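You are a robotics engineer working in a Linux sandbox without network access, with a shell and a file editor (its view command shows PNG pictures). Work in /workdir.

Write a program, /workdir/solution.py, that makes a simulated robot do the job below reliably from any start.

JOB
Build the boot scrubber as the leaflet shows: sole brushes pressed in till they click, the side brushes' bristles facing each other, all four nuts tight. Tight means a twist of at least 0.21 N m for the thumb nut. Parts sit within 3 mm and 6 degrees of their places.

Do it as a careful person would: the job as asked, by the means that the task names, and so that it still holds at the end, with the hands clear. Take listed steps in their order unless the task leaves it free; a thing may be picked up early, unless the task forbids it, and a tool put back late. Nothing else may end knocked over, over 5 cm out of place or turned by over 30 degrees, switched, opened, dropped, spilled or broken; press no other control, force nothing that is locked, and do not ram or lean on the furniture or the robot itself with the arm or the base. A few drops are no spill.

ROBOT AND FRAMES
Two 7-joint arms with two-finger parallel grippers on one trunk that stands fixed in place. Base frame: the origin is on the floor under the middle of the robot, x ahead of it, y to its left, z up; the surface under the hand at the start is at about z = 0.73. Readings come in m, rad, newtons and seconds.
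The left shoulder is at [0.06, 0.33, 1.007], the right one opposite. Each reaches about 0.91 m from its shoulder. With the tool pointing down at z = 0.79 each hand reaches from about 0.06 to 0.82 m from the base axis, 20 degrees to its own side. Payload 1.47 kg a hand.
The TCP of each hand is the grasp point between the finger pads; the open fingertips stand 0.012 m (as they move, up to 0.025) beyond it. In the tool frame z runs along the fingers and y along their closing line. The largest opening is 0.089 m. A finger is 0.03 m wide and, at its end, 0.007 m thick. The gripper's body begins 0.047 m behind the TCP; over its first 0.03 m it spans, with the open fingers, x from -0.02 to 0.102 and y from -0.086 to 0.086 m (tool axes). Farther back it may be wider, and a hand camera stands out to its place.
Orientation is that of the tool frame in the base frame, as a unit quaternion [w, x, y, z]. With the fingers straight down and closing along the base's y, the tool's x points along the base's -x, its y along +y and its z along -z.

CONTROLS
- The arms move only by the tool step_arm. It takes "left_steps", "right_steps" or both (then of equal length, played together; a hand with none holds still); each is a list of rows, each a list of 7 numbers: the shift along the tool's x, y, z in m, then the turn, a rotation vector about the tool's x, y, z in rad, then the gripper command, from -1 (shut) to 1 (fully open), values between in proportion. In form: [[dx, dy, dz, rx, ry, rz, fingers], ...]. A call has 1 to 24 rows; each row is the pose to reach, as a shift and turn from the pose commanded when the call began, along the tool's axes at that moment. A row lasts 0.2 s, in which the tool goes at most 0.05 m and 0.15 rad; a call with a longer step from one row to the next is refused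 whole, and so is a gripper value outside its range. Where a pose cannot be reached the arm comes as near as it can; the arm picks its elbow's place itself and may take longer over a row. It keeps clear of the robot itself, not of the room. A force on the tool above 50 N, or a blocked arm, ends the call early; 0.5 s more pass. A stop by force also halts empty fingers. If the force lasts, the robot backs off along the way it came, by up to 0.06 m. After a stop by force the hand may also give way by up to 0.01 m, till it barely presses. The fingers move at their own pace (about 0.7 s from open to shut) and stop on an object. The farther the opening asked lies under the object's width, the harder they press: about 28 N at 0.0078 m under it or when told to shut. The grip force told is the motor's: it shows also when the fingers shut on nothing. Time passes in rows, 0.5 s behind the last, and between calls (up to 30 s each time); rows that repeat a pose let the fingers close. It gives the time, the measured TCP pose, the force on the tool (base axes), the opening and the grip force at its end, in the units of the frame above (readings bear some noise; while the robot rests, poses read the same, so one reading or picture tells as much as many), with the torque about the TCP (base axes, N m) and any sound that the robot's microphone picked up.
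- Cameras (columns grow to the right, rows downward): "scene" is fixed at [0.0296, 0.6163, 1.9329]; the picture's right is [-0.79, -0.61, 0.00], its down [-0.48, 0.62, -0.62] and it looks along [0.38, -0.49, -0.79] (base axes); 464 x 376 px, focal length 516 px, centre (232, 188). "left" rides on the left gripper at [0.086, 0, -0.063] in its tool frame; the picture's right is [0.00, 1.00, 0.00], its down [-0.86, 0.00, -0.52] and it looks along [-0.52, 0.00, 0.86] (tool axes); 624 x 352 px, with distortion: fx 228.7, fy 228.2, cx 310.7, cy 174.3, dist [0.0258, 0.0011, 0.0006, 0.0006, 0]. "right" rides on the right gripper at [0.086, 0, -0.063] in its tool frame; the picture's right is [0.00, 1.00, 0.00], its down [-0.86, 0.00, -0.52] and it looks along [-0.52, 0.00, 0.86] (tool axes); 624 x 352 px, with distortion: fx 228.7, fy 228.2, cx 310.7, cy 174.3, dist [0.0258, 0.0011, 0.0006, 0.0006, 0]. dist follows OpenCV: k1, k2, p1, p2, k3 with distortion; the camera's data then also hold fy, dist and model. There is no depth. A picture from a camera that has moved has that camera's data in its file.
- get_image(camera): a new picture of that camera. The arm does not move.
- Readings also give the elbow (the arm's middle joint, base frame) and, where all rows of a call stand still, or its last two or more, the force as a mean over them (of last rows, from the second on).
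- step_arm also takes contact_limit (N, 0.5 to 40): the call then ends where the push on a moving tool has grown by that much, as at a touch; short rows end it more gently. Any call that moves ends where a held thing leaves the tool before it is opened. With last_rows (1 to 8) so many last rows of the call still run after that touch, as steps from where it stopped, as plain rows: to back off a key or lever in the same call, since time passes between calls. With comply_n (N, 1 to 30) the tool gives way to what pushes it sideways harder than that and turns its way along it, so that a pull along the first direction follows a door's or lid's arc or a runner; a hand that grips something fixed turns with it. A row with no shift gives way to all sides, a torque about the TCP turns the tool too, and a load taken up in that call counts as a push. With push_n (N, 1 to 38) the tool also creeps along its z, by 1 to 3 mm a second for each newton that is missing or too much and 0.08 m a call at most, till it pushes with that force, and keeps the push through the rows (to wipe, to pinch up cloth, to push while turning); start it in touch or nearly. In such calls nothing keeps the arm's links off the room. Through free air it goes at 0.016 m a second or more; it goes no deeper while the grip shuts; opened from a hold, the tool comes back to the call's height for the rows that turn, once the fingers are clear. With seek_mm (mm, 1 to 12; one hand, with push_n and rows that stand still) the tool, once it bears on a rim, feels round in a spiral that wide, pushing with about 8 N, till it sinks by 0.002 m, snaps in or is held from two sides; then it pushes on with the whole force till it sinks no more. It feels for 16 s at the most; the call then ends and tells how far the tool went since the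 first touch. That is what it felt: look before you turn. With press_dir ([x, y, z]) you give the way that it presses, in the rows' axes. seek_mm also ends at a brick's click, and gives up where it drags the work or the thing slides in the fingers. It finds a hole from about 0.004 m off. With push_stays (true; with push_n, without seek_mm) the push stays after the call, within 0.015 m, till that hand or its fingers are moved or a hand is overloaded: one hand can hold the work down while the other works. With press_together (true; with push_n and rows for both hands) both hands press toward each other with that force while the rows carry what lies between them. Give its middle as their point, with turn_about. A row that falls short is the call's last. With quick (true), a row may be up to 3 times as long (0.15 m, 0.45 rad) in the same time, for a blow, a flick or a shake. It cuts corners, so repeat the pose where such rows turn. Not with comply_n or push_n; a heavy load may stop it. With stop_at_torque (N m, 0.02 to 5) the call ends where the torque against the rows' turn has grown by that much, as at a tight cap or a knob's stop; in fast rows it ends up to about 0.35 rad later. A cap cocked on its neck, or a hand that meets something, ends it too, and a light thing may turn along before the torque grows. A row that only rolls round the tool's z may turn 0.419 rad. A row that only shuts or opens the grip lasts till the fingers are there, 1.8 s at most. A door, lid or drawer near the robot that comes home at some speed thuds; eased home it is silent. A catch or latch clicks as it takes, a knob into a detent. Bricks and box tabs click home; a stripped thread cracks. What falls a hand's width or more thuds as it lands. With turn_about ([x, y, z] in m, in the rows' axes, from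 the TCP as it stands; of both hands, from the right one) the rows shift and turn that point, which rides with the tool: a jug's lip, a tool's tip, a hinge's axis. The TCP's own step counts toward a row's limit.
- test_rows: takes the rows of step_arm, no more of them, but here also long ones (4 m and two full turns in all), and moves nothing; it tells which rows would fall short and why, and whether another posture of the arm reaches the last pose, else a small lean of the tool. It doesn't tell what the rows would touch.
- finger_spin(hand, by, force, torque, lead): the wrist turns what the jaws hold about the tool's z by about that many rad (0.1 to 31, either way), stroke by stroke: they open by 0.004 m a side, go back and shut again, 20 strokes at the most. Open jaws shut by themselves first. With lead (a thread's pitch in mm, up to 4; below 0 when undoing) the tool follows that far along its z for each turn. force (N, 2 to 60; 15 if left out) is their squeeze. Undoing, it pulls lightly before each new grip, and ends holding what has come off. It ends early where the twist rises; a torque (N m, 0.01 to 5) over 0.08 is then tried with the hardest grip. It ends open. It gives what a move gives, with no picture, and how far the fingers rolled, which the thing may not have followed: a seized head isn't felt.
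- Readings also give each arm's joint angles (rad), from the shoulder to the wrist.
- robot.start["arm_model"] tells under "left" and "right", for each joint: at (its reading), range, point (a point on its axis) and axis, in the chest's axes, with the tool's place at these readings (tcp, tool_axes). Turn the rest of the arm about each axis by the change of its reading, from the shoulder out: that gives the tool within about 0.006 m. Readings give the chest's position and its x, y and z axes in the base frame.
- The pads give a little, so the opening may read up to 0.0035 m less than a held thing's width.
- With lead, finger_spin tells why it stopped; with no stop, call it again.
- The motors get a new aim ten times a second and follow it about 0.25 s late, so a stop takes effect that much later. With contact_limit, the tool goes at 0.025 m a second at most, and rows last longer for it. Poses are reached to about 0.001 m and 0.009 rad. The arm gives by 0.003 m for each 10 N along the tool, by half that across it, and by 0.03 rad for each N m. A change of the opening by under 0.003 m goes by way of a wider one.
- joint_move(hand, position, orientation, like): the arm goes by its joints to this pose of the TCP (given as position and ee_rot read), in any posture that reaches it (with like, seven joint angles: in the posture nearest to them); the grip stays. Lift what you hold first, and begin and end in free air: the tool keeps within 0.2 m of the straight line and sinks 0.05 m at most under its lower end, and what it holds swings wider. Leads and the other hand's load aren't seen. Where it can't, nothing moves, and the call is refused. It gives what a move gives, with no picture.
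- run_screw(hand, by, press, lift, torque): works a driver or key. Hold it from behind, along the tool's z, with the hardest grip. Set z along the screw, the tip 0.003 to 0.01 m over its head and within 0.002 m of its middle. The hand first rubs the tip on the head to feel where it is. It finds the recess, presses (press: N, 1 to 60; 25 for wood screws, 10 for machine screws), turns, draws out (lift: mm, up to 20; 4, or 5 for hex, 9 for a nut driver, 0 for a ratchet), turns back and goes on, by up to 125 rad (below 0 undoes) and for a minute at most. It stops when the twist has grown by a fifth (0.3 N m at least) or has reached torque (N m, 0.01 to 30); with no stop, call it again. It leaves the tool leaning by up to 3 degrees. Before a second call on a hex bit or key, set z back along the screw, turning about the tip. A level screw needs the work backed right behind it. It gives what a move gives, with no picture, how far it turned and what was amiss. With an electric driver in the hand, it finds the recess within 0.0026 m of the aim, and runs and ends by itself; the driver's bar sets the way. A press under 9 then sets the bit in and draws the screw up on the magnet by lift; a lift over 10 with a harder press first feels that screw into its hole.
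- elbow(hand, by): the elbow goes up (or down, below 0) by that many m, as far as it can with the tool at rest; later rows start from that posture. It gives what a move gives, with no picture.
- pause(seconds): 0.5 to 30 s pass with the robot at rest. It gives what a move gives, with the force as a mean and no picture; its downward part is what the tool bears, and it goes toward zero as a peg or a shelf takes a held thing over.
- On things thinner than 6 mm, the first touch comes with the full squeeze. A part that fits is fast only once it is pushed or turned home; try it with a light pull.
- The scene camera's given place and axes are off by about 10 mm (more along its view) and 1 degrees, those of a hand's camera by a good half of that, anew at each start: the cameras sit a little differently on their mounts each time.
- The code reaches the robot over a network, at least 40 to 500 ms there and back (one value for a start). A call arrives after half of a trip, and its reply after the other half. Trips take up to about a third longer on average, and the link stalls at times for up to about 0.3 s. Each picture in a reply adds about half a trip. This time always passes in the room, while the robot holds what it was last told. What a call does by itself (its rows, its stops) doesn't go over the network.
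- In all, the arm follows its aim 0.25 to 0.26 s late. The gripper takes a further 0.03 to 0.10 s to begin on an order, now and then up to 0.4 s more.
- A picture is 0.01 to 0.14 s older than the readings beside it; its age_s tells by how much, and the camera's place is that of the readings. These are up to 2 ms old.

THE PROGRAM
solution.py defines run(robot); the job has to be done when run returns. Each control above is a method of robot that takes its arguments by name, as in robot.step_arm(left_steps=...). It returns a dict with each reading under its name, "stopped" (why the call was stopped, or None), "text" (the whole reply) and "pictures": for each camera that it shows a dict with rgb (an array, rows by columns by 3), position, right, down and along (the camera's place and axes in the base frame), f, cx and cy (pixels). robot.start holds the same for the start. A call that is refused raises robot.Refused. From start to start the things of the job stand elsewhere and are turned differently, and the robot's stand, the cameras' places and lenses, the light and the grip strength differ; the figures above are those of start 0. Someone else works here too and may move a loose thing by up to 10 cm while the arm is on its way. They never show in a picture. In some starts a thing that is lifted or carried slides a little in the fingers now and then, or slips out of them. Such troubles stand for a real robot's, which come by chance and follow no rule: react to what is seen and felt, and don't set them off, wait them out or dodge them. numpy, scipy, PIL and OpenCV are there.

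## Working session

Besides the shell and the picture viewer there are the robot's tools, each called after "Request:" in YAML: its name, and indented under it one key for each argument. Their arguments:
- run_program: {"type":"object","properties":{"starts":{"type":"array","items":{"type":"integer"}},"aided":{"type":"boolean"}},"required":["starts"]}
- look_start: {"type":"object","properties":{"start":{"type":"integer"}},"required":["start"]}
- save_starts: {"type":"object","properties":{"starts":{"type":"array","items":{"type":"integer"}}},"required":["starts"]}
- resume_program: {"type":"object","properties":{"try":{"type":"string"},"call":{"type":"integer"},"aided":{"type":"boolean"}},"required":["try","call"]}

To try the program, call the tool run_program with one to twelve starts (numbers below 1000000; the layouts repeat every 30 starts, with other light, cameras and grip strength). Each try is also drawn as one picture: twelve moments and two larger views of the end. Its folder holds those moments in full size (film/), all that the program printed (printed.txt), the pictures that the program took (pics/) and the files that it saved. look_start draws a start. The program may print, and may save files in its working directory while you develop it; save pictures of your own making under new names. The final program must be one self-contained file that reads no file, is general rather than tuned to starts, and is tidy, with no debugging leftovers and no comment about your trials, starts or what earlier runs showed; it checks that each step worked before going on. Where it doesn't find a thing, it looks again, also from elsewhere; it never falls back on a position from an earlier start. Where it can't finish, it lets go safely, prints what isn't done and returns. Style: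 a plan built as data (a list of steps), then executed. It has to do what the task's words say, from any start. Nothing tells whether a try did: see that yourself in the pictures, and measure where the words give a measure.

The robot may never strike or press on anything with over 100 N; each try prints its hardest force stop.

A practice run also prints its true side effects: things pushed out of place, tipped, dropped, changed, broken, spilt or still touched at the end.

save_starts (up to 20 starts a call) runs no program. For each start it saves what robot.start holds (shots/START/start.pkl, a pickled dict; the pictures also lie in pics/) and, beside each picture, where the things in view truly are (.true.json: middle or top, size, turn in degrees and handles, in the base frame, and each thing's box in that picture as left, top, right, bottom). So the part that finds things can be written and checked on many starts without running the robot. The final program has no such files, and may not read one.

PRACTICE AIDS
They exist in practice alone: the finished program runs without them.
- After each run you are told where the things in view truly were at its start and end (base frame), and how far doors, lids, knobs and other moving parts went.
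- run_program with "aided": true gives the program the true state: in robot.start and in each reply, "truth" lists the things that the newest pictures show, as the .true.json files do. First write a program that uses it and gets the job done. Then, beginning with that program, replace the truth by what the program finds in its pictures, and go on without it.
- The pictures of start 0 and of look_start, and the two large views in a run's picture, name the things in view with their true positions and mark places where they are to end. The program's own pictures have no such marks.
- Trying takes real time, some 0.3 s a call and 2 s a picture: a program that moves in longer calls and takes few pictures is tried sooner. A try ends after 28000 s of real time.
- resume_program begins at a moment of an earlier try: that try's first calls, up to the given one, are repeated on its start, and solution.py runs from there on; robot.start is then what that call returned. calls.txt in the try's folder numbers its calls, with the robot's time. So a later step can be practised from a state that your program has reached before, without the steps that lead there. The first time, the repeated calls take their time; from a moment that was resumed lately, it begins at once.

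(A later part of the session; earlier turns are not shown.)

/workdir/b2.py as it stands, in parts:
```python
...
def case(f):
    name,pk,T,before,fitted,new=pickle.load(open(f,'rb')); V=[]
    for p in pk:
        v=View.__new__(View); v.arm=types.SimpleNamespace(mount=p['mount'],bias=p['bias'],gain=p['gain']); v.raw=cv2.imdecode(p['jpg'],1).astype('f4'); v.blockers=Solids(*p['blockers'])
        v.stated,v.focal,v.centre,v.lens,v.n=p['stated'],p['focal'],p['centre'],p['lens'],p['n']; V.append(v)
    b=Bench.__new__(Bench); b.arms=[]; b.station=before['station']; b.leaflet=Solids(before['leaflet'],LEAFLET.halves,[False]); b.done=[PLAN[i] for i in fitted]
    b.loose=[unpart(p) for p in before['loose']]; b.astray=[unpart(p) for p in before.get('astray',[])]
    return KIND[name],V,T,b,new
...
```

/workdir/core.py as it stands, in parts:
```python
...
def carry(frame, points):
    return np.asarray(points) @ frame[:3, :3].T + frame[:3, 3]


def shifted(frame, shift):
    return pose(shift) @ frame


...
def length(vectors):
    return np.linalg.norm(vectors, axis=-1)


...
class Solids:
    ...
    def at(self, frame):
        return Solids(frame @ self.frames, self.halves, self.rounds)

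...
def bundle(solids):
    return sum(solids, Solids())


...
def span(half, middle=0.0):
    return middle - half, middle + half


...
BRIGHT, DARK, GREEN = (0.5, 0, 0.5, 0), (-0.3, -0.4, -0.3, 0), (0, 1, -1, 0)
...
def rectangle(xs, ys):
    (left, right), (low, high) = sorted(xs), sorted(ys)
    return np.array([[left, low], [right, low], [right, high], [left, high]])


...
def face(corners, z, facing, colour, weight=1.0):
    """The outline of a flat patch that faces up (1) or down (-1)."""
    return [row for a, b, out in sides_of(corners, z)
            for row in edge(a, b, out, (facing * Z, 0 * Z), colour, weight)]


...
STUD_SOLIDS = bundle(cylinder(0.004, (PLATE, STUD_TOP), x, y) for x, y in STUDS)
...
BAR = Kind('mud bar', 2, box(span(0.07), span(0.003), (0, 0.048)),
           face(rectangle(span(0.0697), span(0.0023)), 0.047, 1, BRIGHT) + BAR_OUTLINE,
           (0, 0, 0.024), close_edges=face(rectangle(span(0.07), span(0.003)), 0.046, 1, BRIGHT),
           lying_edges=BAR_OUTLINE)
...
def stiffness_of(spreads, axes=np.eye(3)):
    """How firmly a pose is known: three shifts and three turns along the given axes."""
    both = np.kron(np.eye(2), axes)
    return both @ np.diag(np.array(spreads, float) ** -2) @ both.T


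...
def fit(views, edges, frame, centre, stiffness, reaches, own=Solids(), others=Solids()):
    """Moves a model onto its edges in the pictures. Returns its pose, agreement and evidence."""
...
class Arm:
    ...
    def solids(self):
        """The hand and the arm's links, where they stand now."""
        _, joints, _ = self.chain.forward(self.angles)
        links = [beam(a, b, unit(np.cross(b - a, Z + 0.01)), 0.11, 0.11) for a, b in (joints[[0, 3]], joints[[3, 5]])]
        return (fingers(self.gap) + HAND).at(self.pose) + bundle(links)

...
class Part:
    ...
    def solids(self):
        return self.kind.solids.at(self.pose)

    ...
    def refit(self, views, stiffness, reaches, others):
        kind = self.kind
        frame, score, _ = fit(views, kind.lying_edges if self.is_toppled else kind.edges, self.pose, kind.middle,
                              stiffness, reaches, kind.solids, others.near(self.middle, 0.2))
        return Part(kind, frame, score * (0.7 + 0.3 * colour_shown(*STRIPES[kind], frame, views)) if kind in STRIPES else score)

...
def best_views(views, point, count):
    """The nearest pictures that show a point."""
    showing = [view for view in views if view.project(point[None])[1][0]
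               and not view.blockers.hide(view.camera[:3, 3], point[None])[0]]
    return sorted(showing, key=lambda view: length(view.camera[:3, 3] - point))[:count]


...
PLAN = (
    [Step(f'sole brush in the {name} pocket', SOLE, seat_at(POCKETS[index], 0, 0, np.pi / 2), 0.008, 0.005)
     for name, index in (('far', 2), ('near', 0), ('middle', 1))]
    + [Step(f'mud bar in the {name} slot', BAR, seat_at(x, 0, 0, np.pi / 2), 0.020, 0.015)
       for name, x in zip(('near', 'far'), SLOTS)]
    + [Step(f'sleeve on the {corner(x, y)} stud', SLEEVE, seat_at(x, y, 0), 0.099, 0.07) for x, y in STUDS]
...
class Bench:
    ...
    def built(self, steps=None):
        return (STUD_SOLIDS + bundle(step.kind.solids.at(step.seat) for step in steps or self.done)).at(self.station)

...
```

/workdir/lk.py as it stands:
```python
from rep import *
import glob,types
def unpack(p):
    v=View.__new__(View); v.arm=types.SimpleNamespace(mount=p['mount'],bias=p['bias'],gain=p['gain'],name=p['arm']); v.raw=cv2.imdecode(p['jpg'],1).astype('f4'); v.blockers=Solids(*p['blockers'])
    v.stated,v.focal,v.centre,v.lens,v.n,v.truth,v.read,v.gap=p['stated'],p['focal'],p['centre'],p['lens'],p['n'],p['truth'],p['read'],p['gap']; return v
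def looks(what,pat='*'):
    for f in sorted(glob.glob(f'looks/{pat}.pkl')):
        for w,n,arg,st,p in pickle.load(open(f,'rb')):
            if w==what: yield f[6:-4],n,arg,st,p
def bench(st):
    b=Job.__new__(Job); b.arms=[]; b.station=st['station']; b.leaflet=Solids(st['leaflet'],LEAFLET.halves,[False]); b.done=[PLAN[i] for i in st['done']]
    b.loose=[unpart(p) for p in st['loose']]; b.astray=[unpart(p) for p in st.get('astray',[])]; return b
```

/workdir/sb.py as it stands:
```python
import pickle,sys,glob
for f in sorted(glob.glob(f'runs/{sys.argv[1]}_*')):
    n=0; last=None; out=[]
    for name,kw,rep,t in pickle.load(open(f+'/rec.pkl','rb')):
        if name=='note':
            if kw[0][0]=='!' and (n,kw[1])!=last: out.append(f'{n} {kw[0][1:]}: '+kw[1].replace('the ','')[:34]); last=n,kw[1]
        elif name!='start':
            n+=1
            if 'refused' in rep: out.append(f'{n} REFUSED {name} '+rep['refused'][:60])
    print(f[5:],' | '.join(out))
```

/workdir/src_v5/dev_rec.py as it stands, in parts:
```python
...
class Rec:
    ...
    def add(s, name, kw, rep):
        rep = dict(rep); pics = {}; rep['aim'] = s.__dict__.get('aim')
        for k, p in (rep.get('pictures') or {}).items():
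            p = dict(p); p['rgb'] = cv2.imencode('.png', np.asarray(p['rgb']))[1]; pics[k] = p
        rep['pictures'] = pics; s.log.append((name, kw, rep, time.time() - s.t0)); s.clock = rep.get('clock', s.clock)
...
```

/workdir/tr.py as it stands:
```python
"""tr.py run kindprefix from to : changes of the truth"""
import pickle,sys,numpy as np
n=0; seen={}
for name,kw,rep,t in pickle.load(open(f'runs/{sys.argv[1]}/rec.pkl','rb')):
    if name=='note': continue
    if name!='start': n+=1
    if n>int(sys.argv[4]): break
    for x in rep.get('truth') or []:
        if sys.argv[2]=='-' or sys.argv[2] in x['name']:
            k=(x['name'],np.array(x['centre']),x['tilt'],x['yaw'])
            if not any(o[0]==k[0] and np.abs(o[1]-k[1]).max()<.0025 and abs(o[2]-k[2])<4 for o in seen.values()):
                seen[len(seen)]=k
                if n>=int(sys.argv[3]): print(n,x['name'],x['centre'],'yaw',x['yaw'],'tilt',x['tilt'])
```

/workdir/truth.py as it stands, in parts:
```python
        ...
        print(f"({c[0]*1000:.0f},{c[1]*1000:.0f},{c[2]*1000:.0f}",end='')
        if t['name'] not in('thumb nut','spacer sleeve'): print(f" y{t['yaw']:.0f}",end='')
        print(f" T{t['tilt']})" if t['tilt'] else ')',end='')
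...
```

View /workdir/v/a.png

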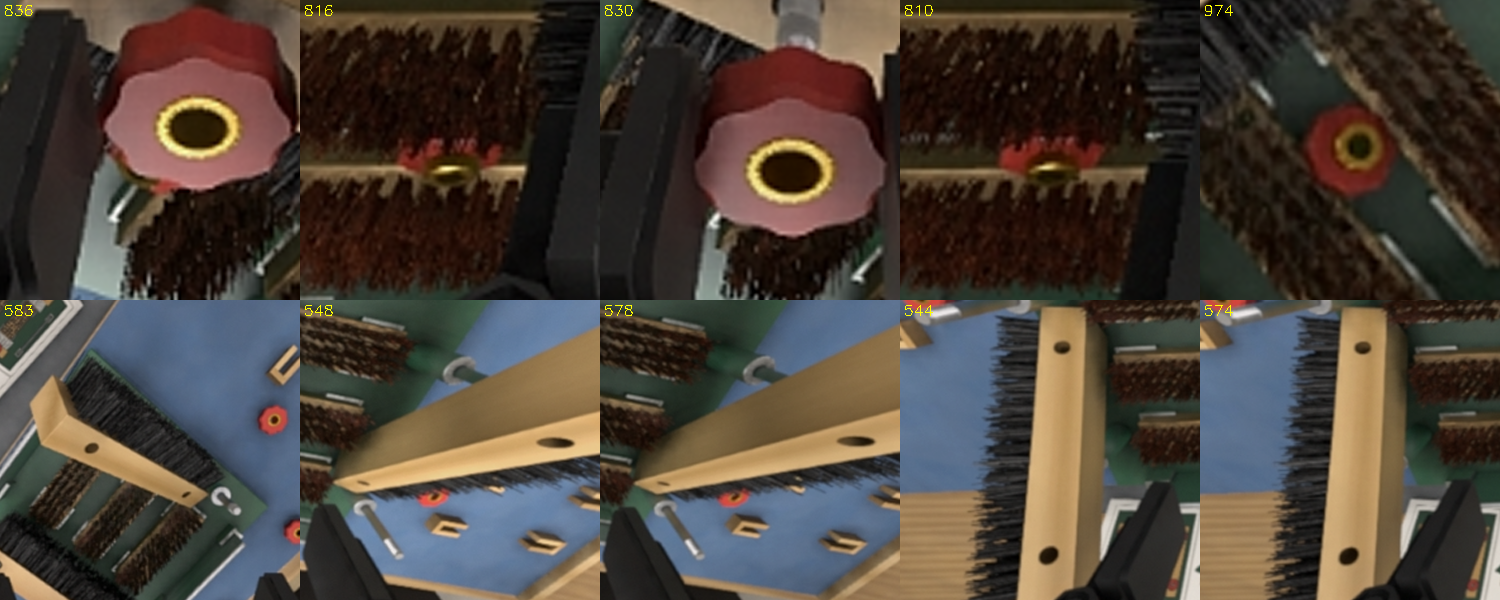

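```bash
cd /workdir; export OMP_NUM_THREADS=1 OPENBLAS_NUM_THREADS=1; cat > t_bs.py <<'E'
from b2 import *
TOP=np.array(face(rectangle(span(0.0697), span(0.0023)), 0.047, 1, BRIGHT))
res={}; seen=set()
for f in sorted(glob.glob('cases/01[359]*.pkl')):
    key=f.rsplit('_',1)[0]
    if key in seen: continue
    seen.add(key); kind,V,T,b,new=case(f)
    for step in PLAN[3:5]:
        seat=b.station@step.seat; c=carry(seat,BAR.middle); B=[t for t in T if t['name']=='mud bar']; d=min([length(c-t['centre']) for t in B]+[1])
        cls='seated' if d<.003 else 'proud' if d<.02 else 'empty'
        views=best_views(V,seat[:3,3],4); others=b.built([s for s in b.done if s is not step] or PLAN[:1]); sp=stiffness_of([0.0008, 0.0008, 0.003, 0.02, 0.02, 0.02]); r=[]
        for E in (BAR.edges,TOP):
            fr,sc,_=fit(views,E,seat,BAR.middle,sp,(0.003, 0.002, 0.0015),BAR.solids,others); x,y,h=carry(fr,BAR.middle)-c
            r.append(sc*(np.hypot(x,y)<.003 and abs(h)<.0025 and fr[2,2]>.995))
        res.setdefault(cls,[]).append(r)
        if cls=='proud' or (cls=='seated' and r[1]<.6) or (cls=='empty' and r[1]>.3): print(key[6:],cls,np.round(r,2))
for k,v in res.items(): print(k,len(v),np.quantile(v,[0,.05,.5,.95,1],axis=0).T.round(2).tolist())
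E
time python t_bs.py | paste - - - | cut -c1-250
```

```text
013_55_374 empty [0.42 0.34]	015_60_152 empty [0.38 0.41]	015_60_194 empty [0.42 0.47]
015_62_276 empty [0.39 0.34]	015_65_476 empty [0.38 0.34]	015_68_591 empty [0.   0.31]
015_74_130 empty [0.4  0.34]	015_74_248 empty [0.35 0.36]	015_74_310 seated [0.42 0.41]
015_74_391 seated [0.54 0.54]	015_74_598 seated [0. 0.]	015_74_598 empty [0.41 0.35]
015_77_148 empty [0.34 0.36]	015_77_193 proud [0.21 0.  ]	015_77_193 empty [0.38 0.45]
015_77_234 proud [0.22 0.13]	015_77_303 proud [0.31 0.24]	015_77_345 proud [0.49 0.  ]
015_77_392 proud [0.33 0.13]	015_77_439 proud [0.43 0.37]	015_77_439 empty [0.41 0.48]
015_77_496 proud [0.28 0.  ]	015_77_531 proud [0.22 0.04]	015_82_145 empty [0.38 0.31]
015_82_371 empty [0.36 0.36]	015_84_110 empty [0.26 0.33]	015_84_284 empty [0.   0.35]
015_84_649 proud [0.25 0.18]	015_86_251 empty [0.38 0.32]	015_86_422 empty [0.42 0.35]
015_89_190 empty [0.34 0.43]	019_100_333 empty [0.39 0.32]	019_104_432 seated [0.41 0.44]
019_104_475 seated [0.33 0.22]	019_107_237 proud [0.38 0.  ]	019_107_297 proud [0.3 0. ]
019_107_420 proud [0.49 0.  ]	019_107_482 proud [0. 0.]	019_107_564 proud [0.41 0.  ]
019_107_634 proud [0.45 0.  ]	019_112_171 empty [0.38 0.31]	019_112_235 empty [0.34 0.33]
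019_114_167 proud [0.35 0.32]	019_114_464 proud [0.43 0.  ]	019_114_528 proud [0.66 0.  ]
019_114_644 proud [0.36 0.  ]	019_114_732 proud [0. 0.]	019_114_798 proud [0.51 0.  ]
019_150_248 empty [0.4  0.44]	019_150_295 empty [0.52 0.63]	019_150_408 empty [0.   0.31]
019_150_531 empty [0.38 0.49]	019_150_575 empty [0.35 0.34]	019_150_662 empty [0.41 0.43]
019_150_706 empty [0.45 0.49]	019_150_792 empty [0.37 0.44]	019_158_223 proud [0.29 0.  ]
019_158_223 empty [0.41 0.34]	019_158_270 proud [0.39 0.  ]	019_158_310 proud [0. 0.]
019_158_359 proud [0. 0.]	019_158_359 empty [0.41 0.37]	019_158_406 proud [0. 0.]
019_158_451 proud [0.34 0.  ]	019_158_500 proud [0. 0.]	019_158_543 proud [0.37 0.  ]
019_158_543 empty [0.34 0.36]	019_71_163 proud [0. 0.]	019_71_225 empty [0.45 0.41]
019_71_737 empty [0.47 0.4 ]	seated 181 [[0.0, 0.63, 0.75, 0.82, 0.85], [0.0, 0.75, 0.87, 0.96, 0.98]]	empty 193 [[0.0, 0.0, 0.23, 0.41, 0.52], [0.0, 0.0, 0.13, 0.42, 0.63]]
proud 30 [[0.0, 0.0, 0.32, 0.5, 0.66], [0.0, 0.0, 0.0, 0.28, 0.37]]		
real	0m37.082s
user	0m34.731s
sys	0m0.584s
```

```bash
cd /workdir; export OMP_NUM_THREADS=1 OPENBLAS_NUM_THREADS=1; cat > t_bs.py <<'E'
from b2 import *
import lk
res={}; seen=set()
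def score(b,step,views,done):
    seat=b.station@step.seat; K=step.kind; c=carry(seat,K.middle); sp=stiffness_of([0.0008, 0.0008, 0.003, 0.02, 0.02, 0.02])
    others=(STUD_SOLIDS+bundle(s.kind.solids.at(s.seat) for s in done)).at(b.station)
    if K is BAR: fr,sc,_=fit(views,K.close_edges,seat,K.middle,sp,(0.003, 0.002, 0.0015),K.solids,others); p=Part(K,fr,sc)
    else: p=max((Part(K,shifted(seat,h*Z)).refit(views,sp,(0.003,0.002,0.0015),others) for h in np.arange(0,1.6*step.proud+.001,.004)),key=lambda p:p.score)
    x,y,h=p.middle-c
    return p.score*(np.hypot(x,y)<.003 and abs(h)<.0025+1.6*step.proud and p.tilt<.1)
def cls(b,step,T):
    c=carry(b.station@step.seat,step.kind.middle); d=min([length((c-t['centre'])*[1,1,.2 if step.proud else 1]) for t in T if t['name']==NAME[step.kind.name]]+[1])
    return 'seated' if d<.003 else 'proud' if d<.02 else 'empty'
for f in sorted(glob.glob('cases/01[359]*.pkl')):
    key=f.rsplit('_',1)[0]
    if key in seen: continue
    seen.add(key); kind,V,T,b,new=case(f)
    todo=[s for s in PLAN if s not in b.done]
    for step in b.done[-1:]+[s for s in todo if s.kind is todo[0].kind]:
        s=score(b,step,best_views(V,(b.station@step.seat)[:3,3],4),[s for s in b.done if s is not step]); res.setdefault((step.kind.name,'survey',cls(b,step,T)),[]).append((round(float(s),2),key[6:]))
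for run,n,i,st,p in lk.looks('seat'):
    b=lk.bench(st); v=lk.unpack(p); step=PLAN[i]; s=score(b,step,[v],b.done); res.setdefault((step.kind.name,'look',cls(b,step,v.truth)),[]).append((round(float(s),2),f'{run}_{n}'))
for k,v in sorted(res.items()): v.sort(); print(*k,len(v),'med',v[len(v)//2][0],*(v[:5] if k[2]=='seated' else v[-5:]))
E
time python t_bs.py | sed "s/[(),']//g"
```

```text
mud bar look proud 5 med 0.57 0.0 019_71_130 0.22 019_114_134 0.57 019_158_177 0.64 019_114_422 0.65 019_107_176
mud bar look seated 33 med 0.6 0.4 013_32_124 0.4 019_104_125 0.42 019_71_181 0.45 013_16_128 0.46 019_139_128
mud bar survey empty 47 med 0.19 0.32 013_55_374 0.32 019_112_280 0.34 019_100_379 0.39 019_150_248 0.42 019_112_235
mud bar survey proud 17 med 0.0 0.11 015_77_496 0.12 015_77_392 0.16 015_77_303 0.23 019_114_167 0.27 015_77_439
mud bar survey seated 60 med 0.67 0.34 015_74_391 0.37 015_74_310 0.37 015_74_353 0.51 015_74_551 0.57 015_74_501
side brush look empty 6 med 0.0 0.0 015_62_199 0.0 015_62_249 0.0 015_80_198 0.29 015_80_146 0.3 015_80_250
side brush look seated 32 med 0.76 0.66 019_125_380 0.68 019_139_423 0.68 019_71_446 0.7 013_23_331 0.7 013_40_305
side brush survey empty 32 med 0.04 0.07 019_104_475 0.07 019_104_561 0.1 019_104_432 0.24 015_62_319 0.25 015_62_276
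side brush survey seated 19 med 0.72 0.54 019_71_490 0.66 019_146_576 0.67 019_150_662 0.67 019_150_792 0.68 019_150_749
sleeve look seated 68 med 0.86 0.75 013_32_164 0.75 019_150_315 0.78 019_146_249 0.78 019_150_434 0.79 013_13_165
sleeve survey empty 58 med 0.18 0.22 019_114_528 0.23 013_59_455 0.23 019_125_314 0.25 019_139_258 0.26 019_114_528
sleeve survey proud 1 med 0.11 0.11 019_71_266
sleeve survey seated 24 med 0.89 0.67 019_104_475 0.86 019_125_314 0.86 019_146_315 0.86 019_71_400 0.88 013_59_486
sole brush look seated 63 med 0.64 0.5 013_15_101 0.53 013_15_135 0.53 019_150_86 0.55 013_32_80 0.55 019_104_82
sole brush survey empty 211 med 0.02 0.14 015_86_338 0.15 015_74_551 0.16 015_86_192 0.17 015_65_622 0.17 015_82_617
sole brush survey proud 2 med 0.17 0.0 015_86_84 0.17 015_74_84
sole brush survey seated 34 med 0.64 0.56 015_84_219 0.57 015_84_529 0.58 015_77_234 0.6 019_123_151 0.61 015_60_194
thumb nut look seated 82 med 0.62 0.39 019_114_836 0.39 019_146_737 0.4 013_23_561 0.41 013_16_479 0.42 013_34_358
thumb nut survey empty 66 med 0.12 0.16 013_34_437 0.16 019_125_489 0.16 019_125_489 0.17 013_16_408 0.17 013_57_528
thumb nut survey seated 23 med 0.72 0.62 019_146_691 0.63 019_114_798 0.65 019_123_519 0.66 013_6_617 0.67 013_57_528
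real	0m44.014s
user	0m42.809s
sys	0m0.696s
```

```bash
cd /workdir; export OMP_NUM_THREADS=1 OPENBLAS_NUM_THREADS=1; python sb.py 019 | sed 's/[0-9]* bring: dropped | *//g; s/[0-9]* bring: dropped//' | cut -c1-420; cat dump.py
```

```text
019_start100 52 bring: sole brush met something on its wa | 164 bring: part slipped from right hand | 271 bring: thumb nut met something on its way | 309 take: fingers met something on their way | 551 carry_out: mud bar in far slot failed again a
019_start104 134 bring: mud bar met something on its way a | 136 bring: mud bar met something on its way a | 301 bring: part slipped from right hand | 1011 carry_out: right side brush on its studs fail
019_start107 205 bring: part slipped from left hand | 688 REFUSED joint_move it found no way there; nothing moved | 690 REFUSED joint_move it found no way there; nothing moved | 691 REFUSED joint_move it found no way there; nothing moved | 693 REFUSED joint_move it found no way there; nothing moved | 695 REFUSED joint_move it found no way there; nothing moved | 697 REFUSED joint_move it found no way there; nothing mo
019_start112 43 take: sole brush is not where it was see | 544 carry_out: mud bar in far slot failed again a
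019_start114 767 bring: part slipped from left hand | 1015 carry_out: thumb nut tight on near right stud
019_start123 
019_start125 220 bring: part slipped from left hand | 
019_start139 
019_start146 401 regard: sleeve sits askew in fingers | 623 take: fingers did not close on thumb nut | 
019_start150 90 take: sole brush is not where it was see | 263 bring: part slipped from left hand | 376 bring: part slipped from left hand | 835 carry_out: right side brush on its studs fail
019_start158 190 bring: part slipped from right hand | 278 take: fingers did not close on thumb nut | 543 carry_out: mud bar in far slot failed again a
019_start71 637 take: fingers met something on their way | 705 take: fingers met something on their way | 773 take: fingers met something on their way | 841 take: fingers met something on their way | 909 take: fingers met something on their way
import pickle,sys,numpy as np
np.set_printoptions(suppress=True,linewidth=200,precision=1)
log=pickle.load(open(f'runs/{sys.argv[1]}/rec.pkl','rb')); a,b=int(sys.argv[2]),int(sys.argv[3]); n=0; arm='left'
for name,kw,rep,t in log:
    if name=='note':
        if a<=n<=b and kw[0][1:] not in('follow_station',):
            st=kw[2]; h=[x['held'] for x in st['arms'] if x['held']]
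            print('   ',kw[0],kw[1] if kw[0][0]=='!' or kw[0] in('<on_seat','<lower') else '',('held %s %.2f'%(h[0][2][:3,3]*1e3,h[0][3])) if h and kw[0]=='<regard' else '')
        continue
    if name!='start': n+=1
    if not a<=n<=b: continue
    arm=kw.get('hand') or kw.get('camera') or ('left' if 'left_steps' in kw else 'right')
    if 'refused' in rep: print(n,name,'REFUSED',rep['refused']); continue
    if name=='get_image':
        print(n,'pic',arm); continue
    ex=[l for l in rep['text'].split('\n') if not l.startswith(('clock','left_','right_','chest')) and 'joints allow' not in l]
    print(n,name[:5],arm[0],rep['clock'],np.array(rep[arm+'_position'])*1e3,'F',np.array(rep[arm+'_contact_force']),'g%.1f'%(rep[arm+'_finger_gap']*1e3),{k:v for k,v in kw.items() if k in('contact_limit','push_n','seek_mm','by')} or '',' | '.join(ex).replace('the force on the tool changed by as much as was asked','TOUCH').replace("; the commanded pose now lies on the row's line, as far along as the tool got",'')[:150])
```

```bash
cd /workdir; python dump.py 019_start107 684 730 | cut -c1-150 | awk '/REFUSED/{r++; next} {if(r){print "   (refused x" r ")"; r=0}; print}'; python dump.py 019_start104 131 145 | cut -c1-190; python dump.py 019_start146 394 402 | cut -c1-150;  python tr.py 019_start146 sleeve 280 410 | sed 's/spacer sleeve//' | paste - - -; python dump.py 019_start146 617 623 | cut -c1-150; python tr.py 019_start146 thumb 600 660 | paste - -
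```

```text
684 step_ r 1678.9 [579.6 -96.5 871. ] F [0.1 0.3 0.4] g36.6  
    <insert  
685 pic right
    >on_seat  
    <on_seat 0.006616411043515846 
686 step_ r 1680.7 [580.9 -95.9 904.4] F [0.1 0.1 0.5] g36.6  
    <carry_out  
    >carry_out  
    >take  
687 joint r 1685.3 [ 299.6 -360.1 1220.1] F [-0.2 -0.9  0.2] g36.6  
   (refused x1)
689 joint l 1686.6 [ 300.3  360.3 1220.2] F [0.2 0.5 0.1] g88.8  
   (refused x2)
692 joint l 1688.1 [ 300.3  360.3 1220.3] F [ 0.4 -0.7 -1. ] g88.8  
   (refused x1)
694 joint l 1689.7 [ 350.2  273.4 1220.2] F [ 0.6  0.2 -0.9] g88.8  
   (refused x1)
696 joint l 1694.9 [273.9 -88.3 930.3] F [ 0.6 -0.1 -0.5] g88.5  
   (refused x1)
698 joint l 1700.1 [ 350.1  274.  1220. ] F [-0.4 -0.4  0.8] g88.5  
699 joint l 1705.0 [274.2 -87.8 930.5] F [ 0.7  0.1 -1.2] g88.5  
   (refused x1)
701 joint l 1706.6 [ 274.   -88.1 1060.4] F [0.1 0.  0.7] g88.5  
   (refused x1)
703 joint l 1708.5 [ 357.8   48.8 1060.8] F [ 0.  -0.6 -0.9] g88.7  
   (refused x1)
705 joint l 1710.0 [ 305.6  -37.4 1021.1] F [-0.3 -0.1 -0.6] g88.5  
   (refused x1)
707 joint l 1711.6 [ 357.9   49.  1060.9] F [ 0.  -0.3 -0.3] g88.5  
708 joint l 1712.9 [ 305.2  -37.3 1020.7] F [ 0.8 -0.3  0.5] g88.5  
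   (refused x1)
710 joint l 1714.4 [ 357.9   48.9 1060.6] F [0.8 0.6 0.6] g88.8  
711 joint l 1716.6 [ 420.3  151.2 1120.6] F [-0.2 -0.1 -0.2] g88.3  
712 joint l 1719.1 [ 305.   -37.1 1020.6] F [ 0.1 -0.4 -0.6] g89.1  
   (refused x1)
714 joint l 1721.5 [ 357.8   47.4 1061.3] F [ 0.4 -0.4 -0.1] g88.4  
715 joint l 1723.6 [ 420.   149.  1120.1] F [ 0.4  0.5 -1.5] g88.7  
716 joint l 1726.6 [ 306.1  -37.3 1021.5] F [-0.4  0.7  0.3] g88.7  
   (refused x1)
718 joint l 1728.1 [ 358.2   48.2 1061.3] F [0.2 0.6 0.2] g88.3  
719 joint l 1732.0 [ 420.1  150.1 1120.9] F [-0.6 -0.3 -0.5] g88.3  
720 joint l 1736.2 [ 305.5  -37.3 1021.1] F [ 0.4  0.5 -0.2] g88.7  
   (refused x1)
722 joint l 1737.8 [ 357.5   49.  1061. ] F [0.1 0.  0.5] g88.7  
723 joint l 1740.2 [ 420.8  149.9 1120.1] F [-1.1  0.1 -0.4] g88.7  
724 joint l 1742.5 [ 305.5  -37.5 1020.7] F [ 0.5 -0.5  0.2] g88.3  
   (refused x1)
    !take the left arm has no free way 
    >take_stock  
    >survey  
    >tour  
726 joint l 1745.5 [ 543.7   96.4 1000.1] F [-0.6 -0.8 -0.1] g88.3  
727 pic left
728 joint l 1747.8 [433.9 377.2 999.8] F [-0.6  0.5  0.8] g88.3  
729 pic left
730 joint l 1753.0 [ 594.4  305.8 1000. ] F [ 0.   0.5 -0.7] g89.0  
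131 step_ r 284.9 [ 428.9 -348.8  793. ] F [ 0.8 -0.2  0.6] g30.3 {'contact_limit': 6} 
132 step_ r 286.0 [ 429.1 -349.   793. ] F [0.4 0.1 0.6] g6.0  
    <take  
    >insert  
    >bring  
133 step_ r 288.1 [ 428.9 -349.9  819.9] F [-0.1  0.8 -2.8] g6.0 {'contact_limit': 15} 
134 step_ r 293.1 [ 512.2 -337.   846.5] F [ 0.4  0.1 -0.2] g6.0 {'contact_limit': 8} stopped in row 12 (right hand): TOUCH
    !bring the mud bar met something on its way and may have slid 
    !insert the mud bar met something on its way and may have slid 
    >take_stock  
    >set_aside  
    >bring  
135 step_ r 294.9 [ 512.4 -335.9  858.6] F [-0.4 -0.2 -3.3] g6.0 {'contact_limit': 15} 
136 step_ r 300.9 [ 534.6 -233.4  847.1] F [-1.3  0.  -2.5] g6.0 {'contact_limit': 8} stopped in row 17 (right hand): TOUCH
    !bring the mud bar met something on its way and may have slid 
    !set_aside the mud bar met something on its way and may have slid 
    !take_stock the mud bar met something on its way and may have slid 
    >take_stock  
    >set_aside  
    >bring  
137 step_ r 302.4 [ 534.5 -233.6  847. ] F [0.6 1.6 0.4] g6.0 {'contact_limit': 15} 
138 step_ r 313.6 [ 560.7 -115.6  885.5] F [-0.4 -0.4 -2.6] g6.0 {'contact_limit': 8} 
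139 step_ r 320.3 [590.8  19.2 863.9] F [-1.1 -0.5 -3.1] g6.0 {'contact_limit': 8} 
140 step_ r 327.2 [510.3  83.2 834.9] F [ 0.4  0.5 -3.4] g6.0 {'contact_limit': 8} 
141 step_ r 329.6 [465.2  93.6 835. ] F [-0.9 -0.3 -2.7] g6.0 {'contact_limit': 8} 
142 elbow r 331.1 [464.7  93.8 835. ] F [ 0.1 -0.2 -3.7] g6.0 {'by': 0.2} right hand out of reach, approached as far as the arm can: row 1
143 step_ r 332.1 [464.8  93.9 835. ] F [-0.6  1.3 -3.5] g6.0 {'contact_limit': 3} 
    <bring  
144 step_ r 337.6 [466.   93.2 807.2] F [-0.3 -0.5 -2.8] g6.0 {'contact_limit': 3} stopped in row 23 (right hand): TOUCH
145 step_ r 338.5 [465.2  93.6 806.9] F [ 0.1  0.9 -0.3] g12.7  
394 step_ r 916.0 [307.3  65.7 784. ] F [-0.2  0.1 -0.5] g18.2 {'contact_limit': 15} 
395 step_ r 921.3 [316.3 -20.3 782.7] F [-0.5 -1.2  0. ] g18.2 {'contact_limit': 8} 
396 step_ r 926.9 [ 327.1 -104.5  802.3] F [ 0.1 -0.3 -0.6] g18.2 {'contact_limit': 8} 
397 step_ r 932.6 [ 385.2 -149.6  834.4] F [-0.2  0.  -0.7] g18.2 {'contact_limit': 8} 
398 step_ r 939.0 [ 440.8 -164.2  920.4] F [-0.1  0.3 -0.9] g18.2 {'contact_limit': 8} 
399 elbow r 940.1 [ 440.6 -163.7  920.1] F [ 0.5  0.7 -0.1] g18.2 {'by': 0.2} right hand out of reach, approached as far as the arm can: row 1
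400 step_ r 941.0 [ 439.4 -163.5  918.1] F [ 0.1 -0.4  0.4] g18.2 {'contact_limit': 3} 
    <bring  
    >regard  
401 pic right
    !regard the sleeve sits askew in the fingers 
    !insert the sleeve sits askew in the fingers 
    >take_stock  
    >set_aside  
    >bring  
402 step_ r 942.4 [ 439.5 -163.6  918.2] F [-0.1 -0.3 -0.4] g18.2 {'contact_limit': 15} 
281  [0.654, 0.112, 0.777] yaw -141.0 tilt 1	282  [0.656, 0.003, 0.834] yaw -176.0 tilt 2	283  [0.687, 0.002, 0.739] yaw 93.0 tilt 90
323  [0.284, 0.386, 0.791] yaw -74.0 tilt 0	324  [0.45, 0.294, 0.777] yaw -109.0 tilt 0	325  [0.521, 0.131, 0.778] yaw -162.0 tilt 0
326  [0.561, -0.054, 0.826] yaw 145.0 tilt 0	327  [0.578, -0.146, 0.886] yaw 136.0 tilt 0	332  [0.58, -0.148, 0.881] yaw 136.0 tilt 0
333  [0.58, -0.147, 0.86] yaw 136.0 tilt 1	334  [0.58, -0.147, 0.779] yaw 136.0 tilt 1	335  [0.58, -0.147, 0.775] yaw 136.0 tilt 1
348  [0.689, 0.002, 0.781] yaw 97.0 tilt 88	349  [0.596, 0.161, 0.765] yaw 97.0 tilt 88	350  [0.443, 0.119, 0.764] yaw 96.0 tilt 88
351  [0.341, 0.066, 0.77] yaw 94.0 tilt 88	352  [0.341, 0.066, 0.763] yaw 94.0 tilt 88	353  [0.339, 0.066, 0.752] yaw 94.0 tilt 88
395  [0.348, -0.02, 0.763] yaw 91.0 tilt 90	396  [0.355, -0.11, 0.778] yaw 61.0 tilt 98	397  [0.385, -0.149, 0.797] yaw -50.0 tilt 147
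398  [0.451, -0.147, 0.889] yaw -98.0 tilt 179	400  [0.45, -0.146, 0.886] yaw -98.0 tilt 179	403  [0.396, -0.198, 0.777] yaw -68.0 tilt 179
404  [0.385, -0.204, 0.776] yaw -68.0 tilt 179	407  [0.386, -0.203, 0.765] yaw -68.0 tilt 180	
617 step_ r 1397.5 [ 376.2 -417.6  840.4] F [ 0.3  1.  -0.3] g52.7  
618 pic right
619 step_ r 1399.8 [ 374.8 -418.   805.8] F [-0.7 -0.5  0.3] g52.7 {'contact_limit': 6} 
620 step_ r 1402.2 [ 377.8 -416.7  771.3] F [0.8 0.6 0.5] g52.7 {'contact_limit': 6} 
621 step_ r 1403.3 [ 377.7 -416.7  771.3] F [ 0.6 -0.2 -1.2] g0.0  
622 step_ r 1404.5 [ 377.7 -416.8  771.3] F [ 0.2 -0.7 -0.8] g53.2  
623 step_ r 1406.7 [ 375.4 -417.3  840.8] F [-0.3  0.   1.4] g53.2  
    !take the fingers did not close on the thumb nut 
    >take_stock  
601 thumb nut [0.508, -0.207, 0.762] yaw -68.0 tilt 2	602 thumb nut [0.638, -0.175, 0.781] yaw -1.0 tilt 2
603 thumb nut [0.59, 0.002, 0.864] yaw 82.0 tilt 2	604 thumb nut [0.581, 0.038, 0.873] yaw 82.0 tilt 2
609 thumb nut [0.579, 0.036, 0.866] yaw 82.0 tilt 2	610 thumb nut [0.579, 0.036, 0.859] yaw 82.0 tilt 2
611 thumb nut [0.58, 0.037, 0.852] yaw 82.0 tilt 0	620 thumb nut [0.365, -0.342, 0.75] yaw -78.0 tilt 0
654 thumb nut [0.366, -0.342, 0.763] yaw -79.0 tilt 3	655 thumb nut [0.357, -0.247, 0.763] yaw -79.0 tilt 3
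656 thumb nut [0.348, -0.15, 0.765] yaw -79.0 tilt 3	657 thumb nut [0.343, -0.103, 0.763] yaw -79.0 tilt 3
658 thumb nut [0.349, -0.106, 0.75] yaw -80.0 tilt 0	
```

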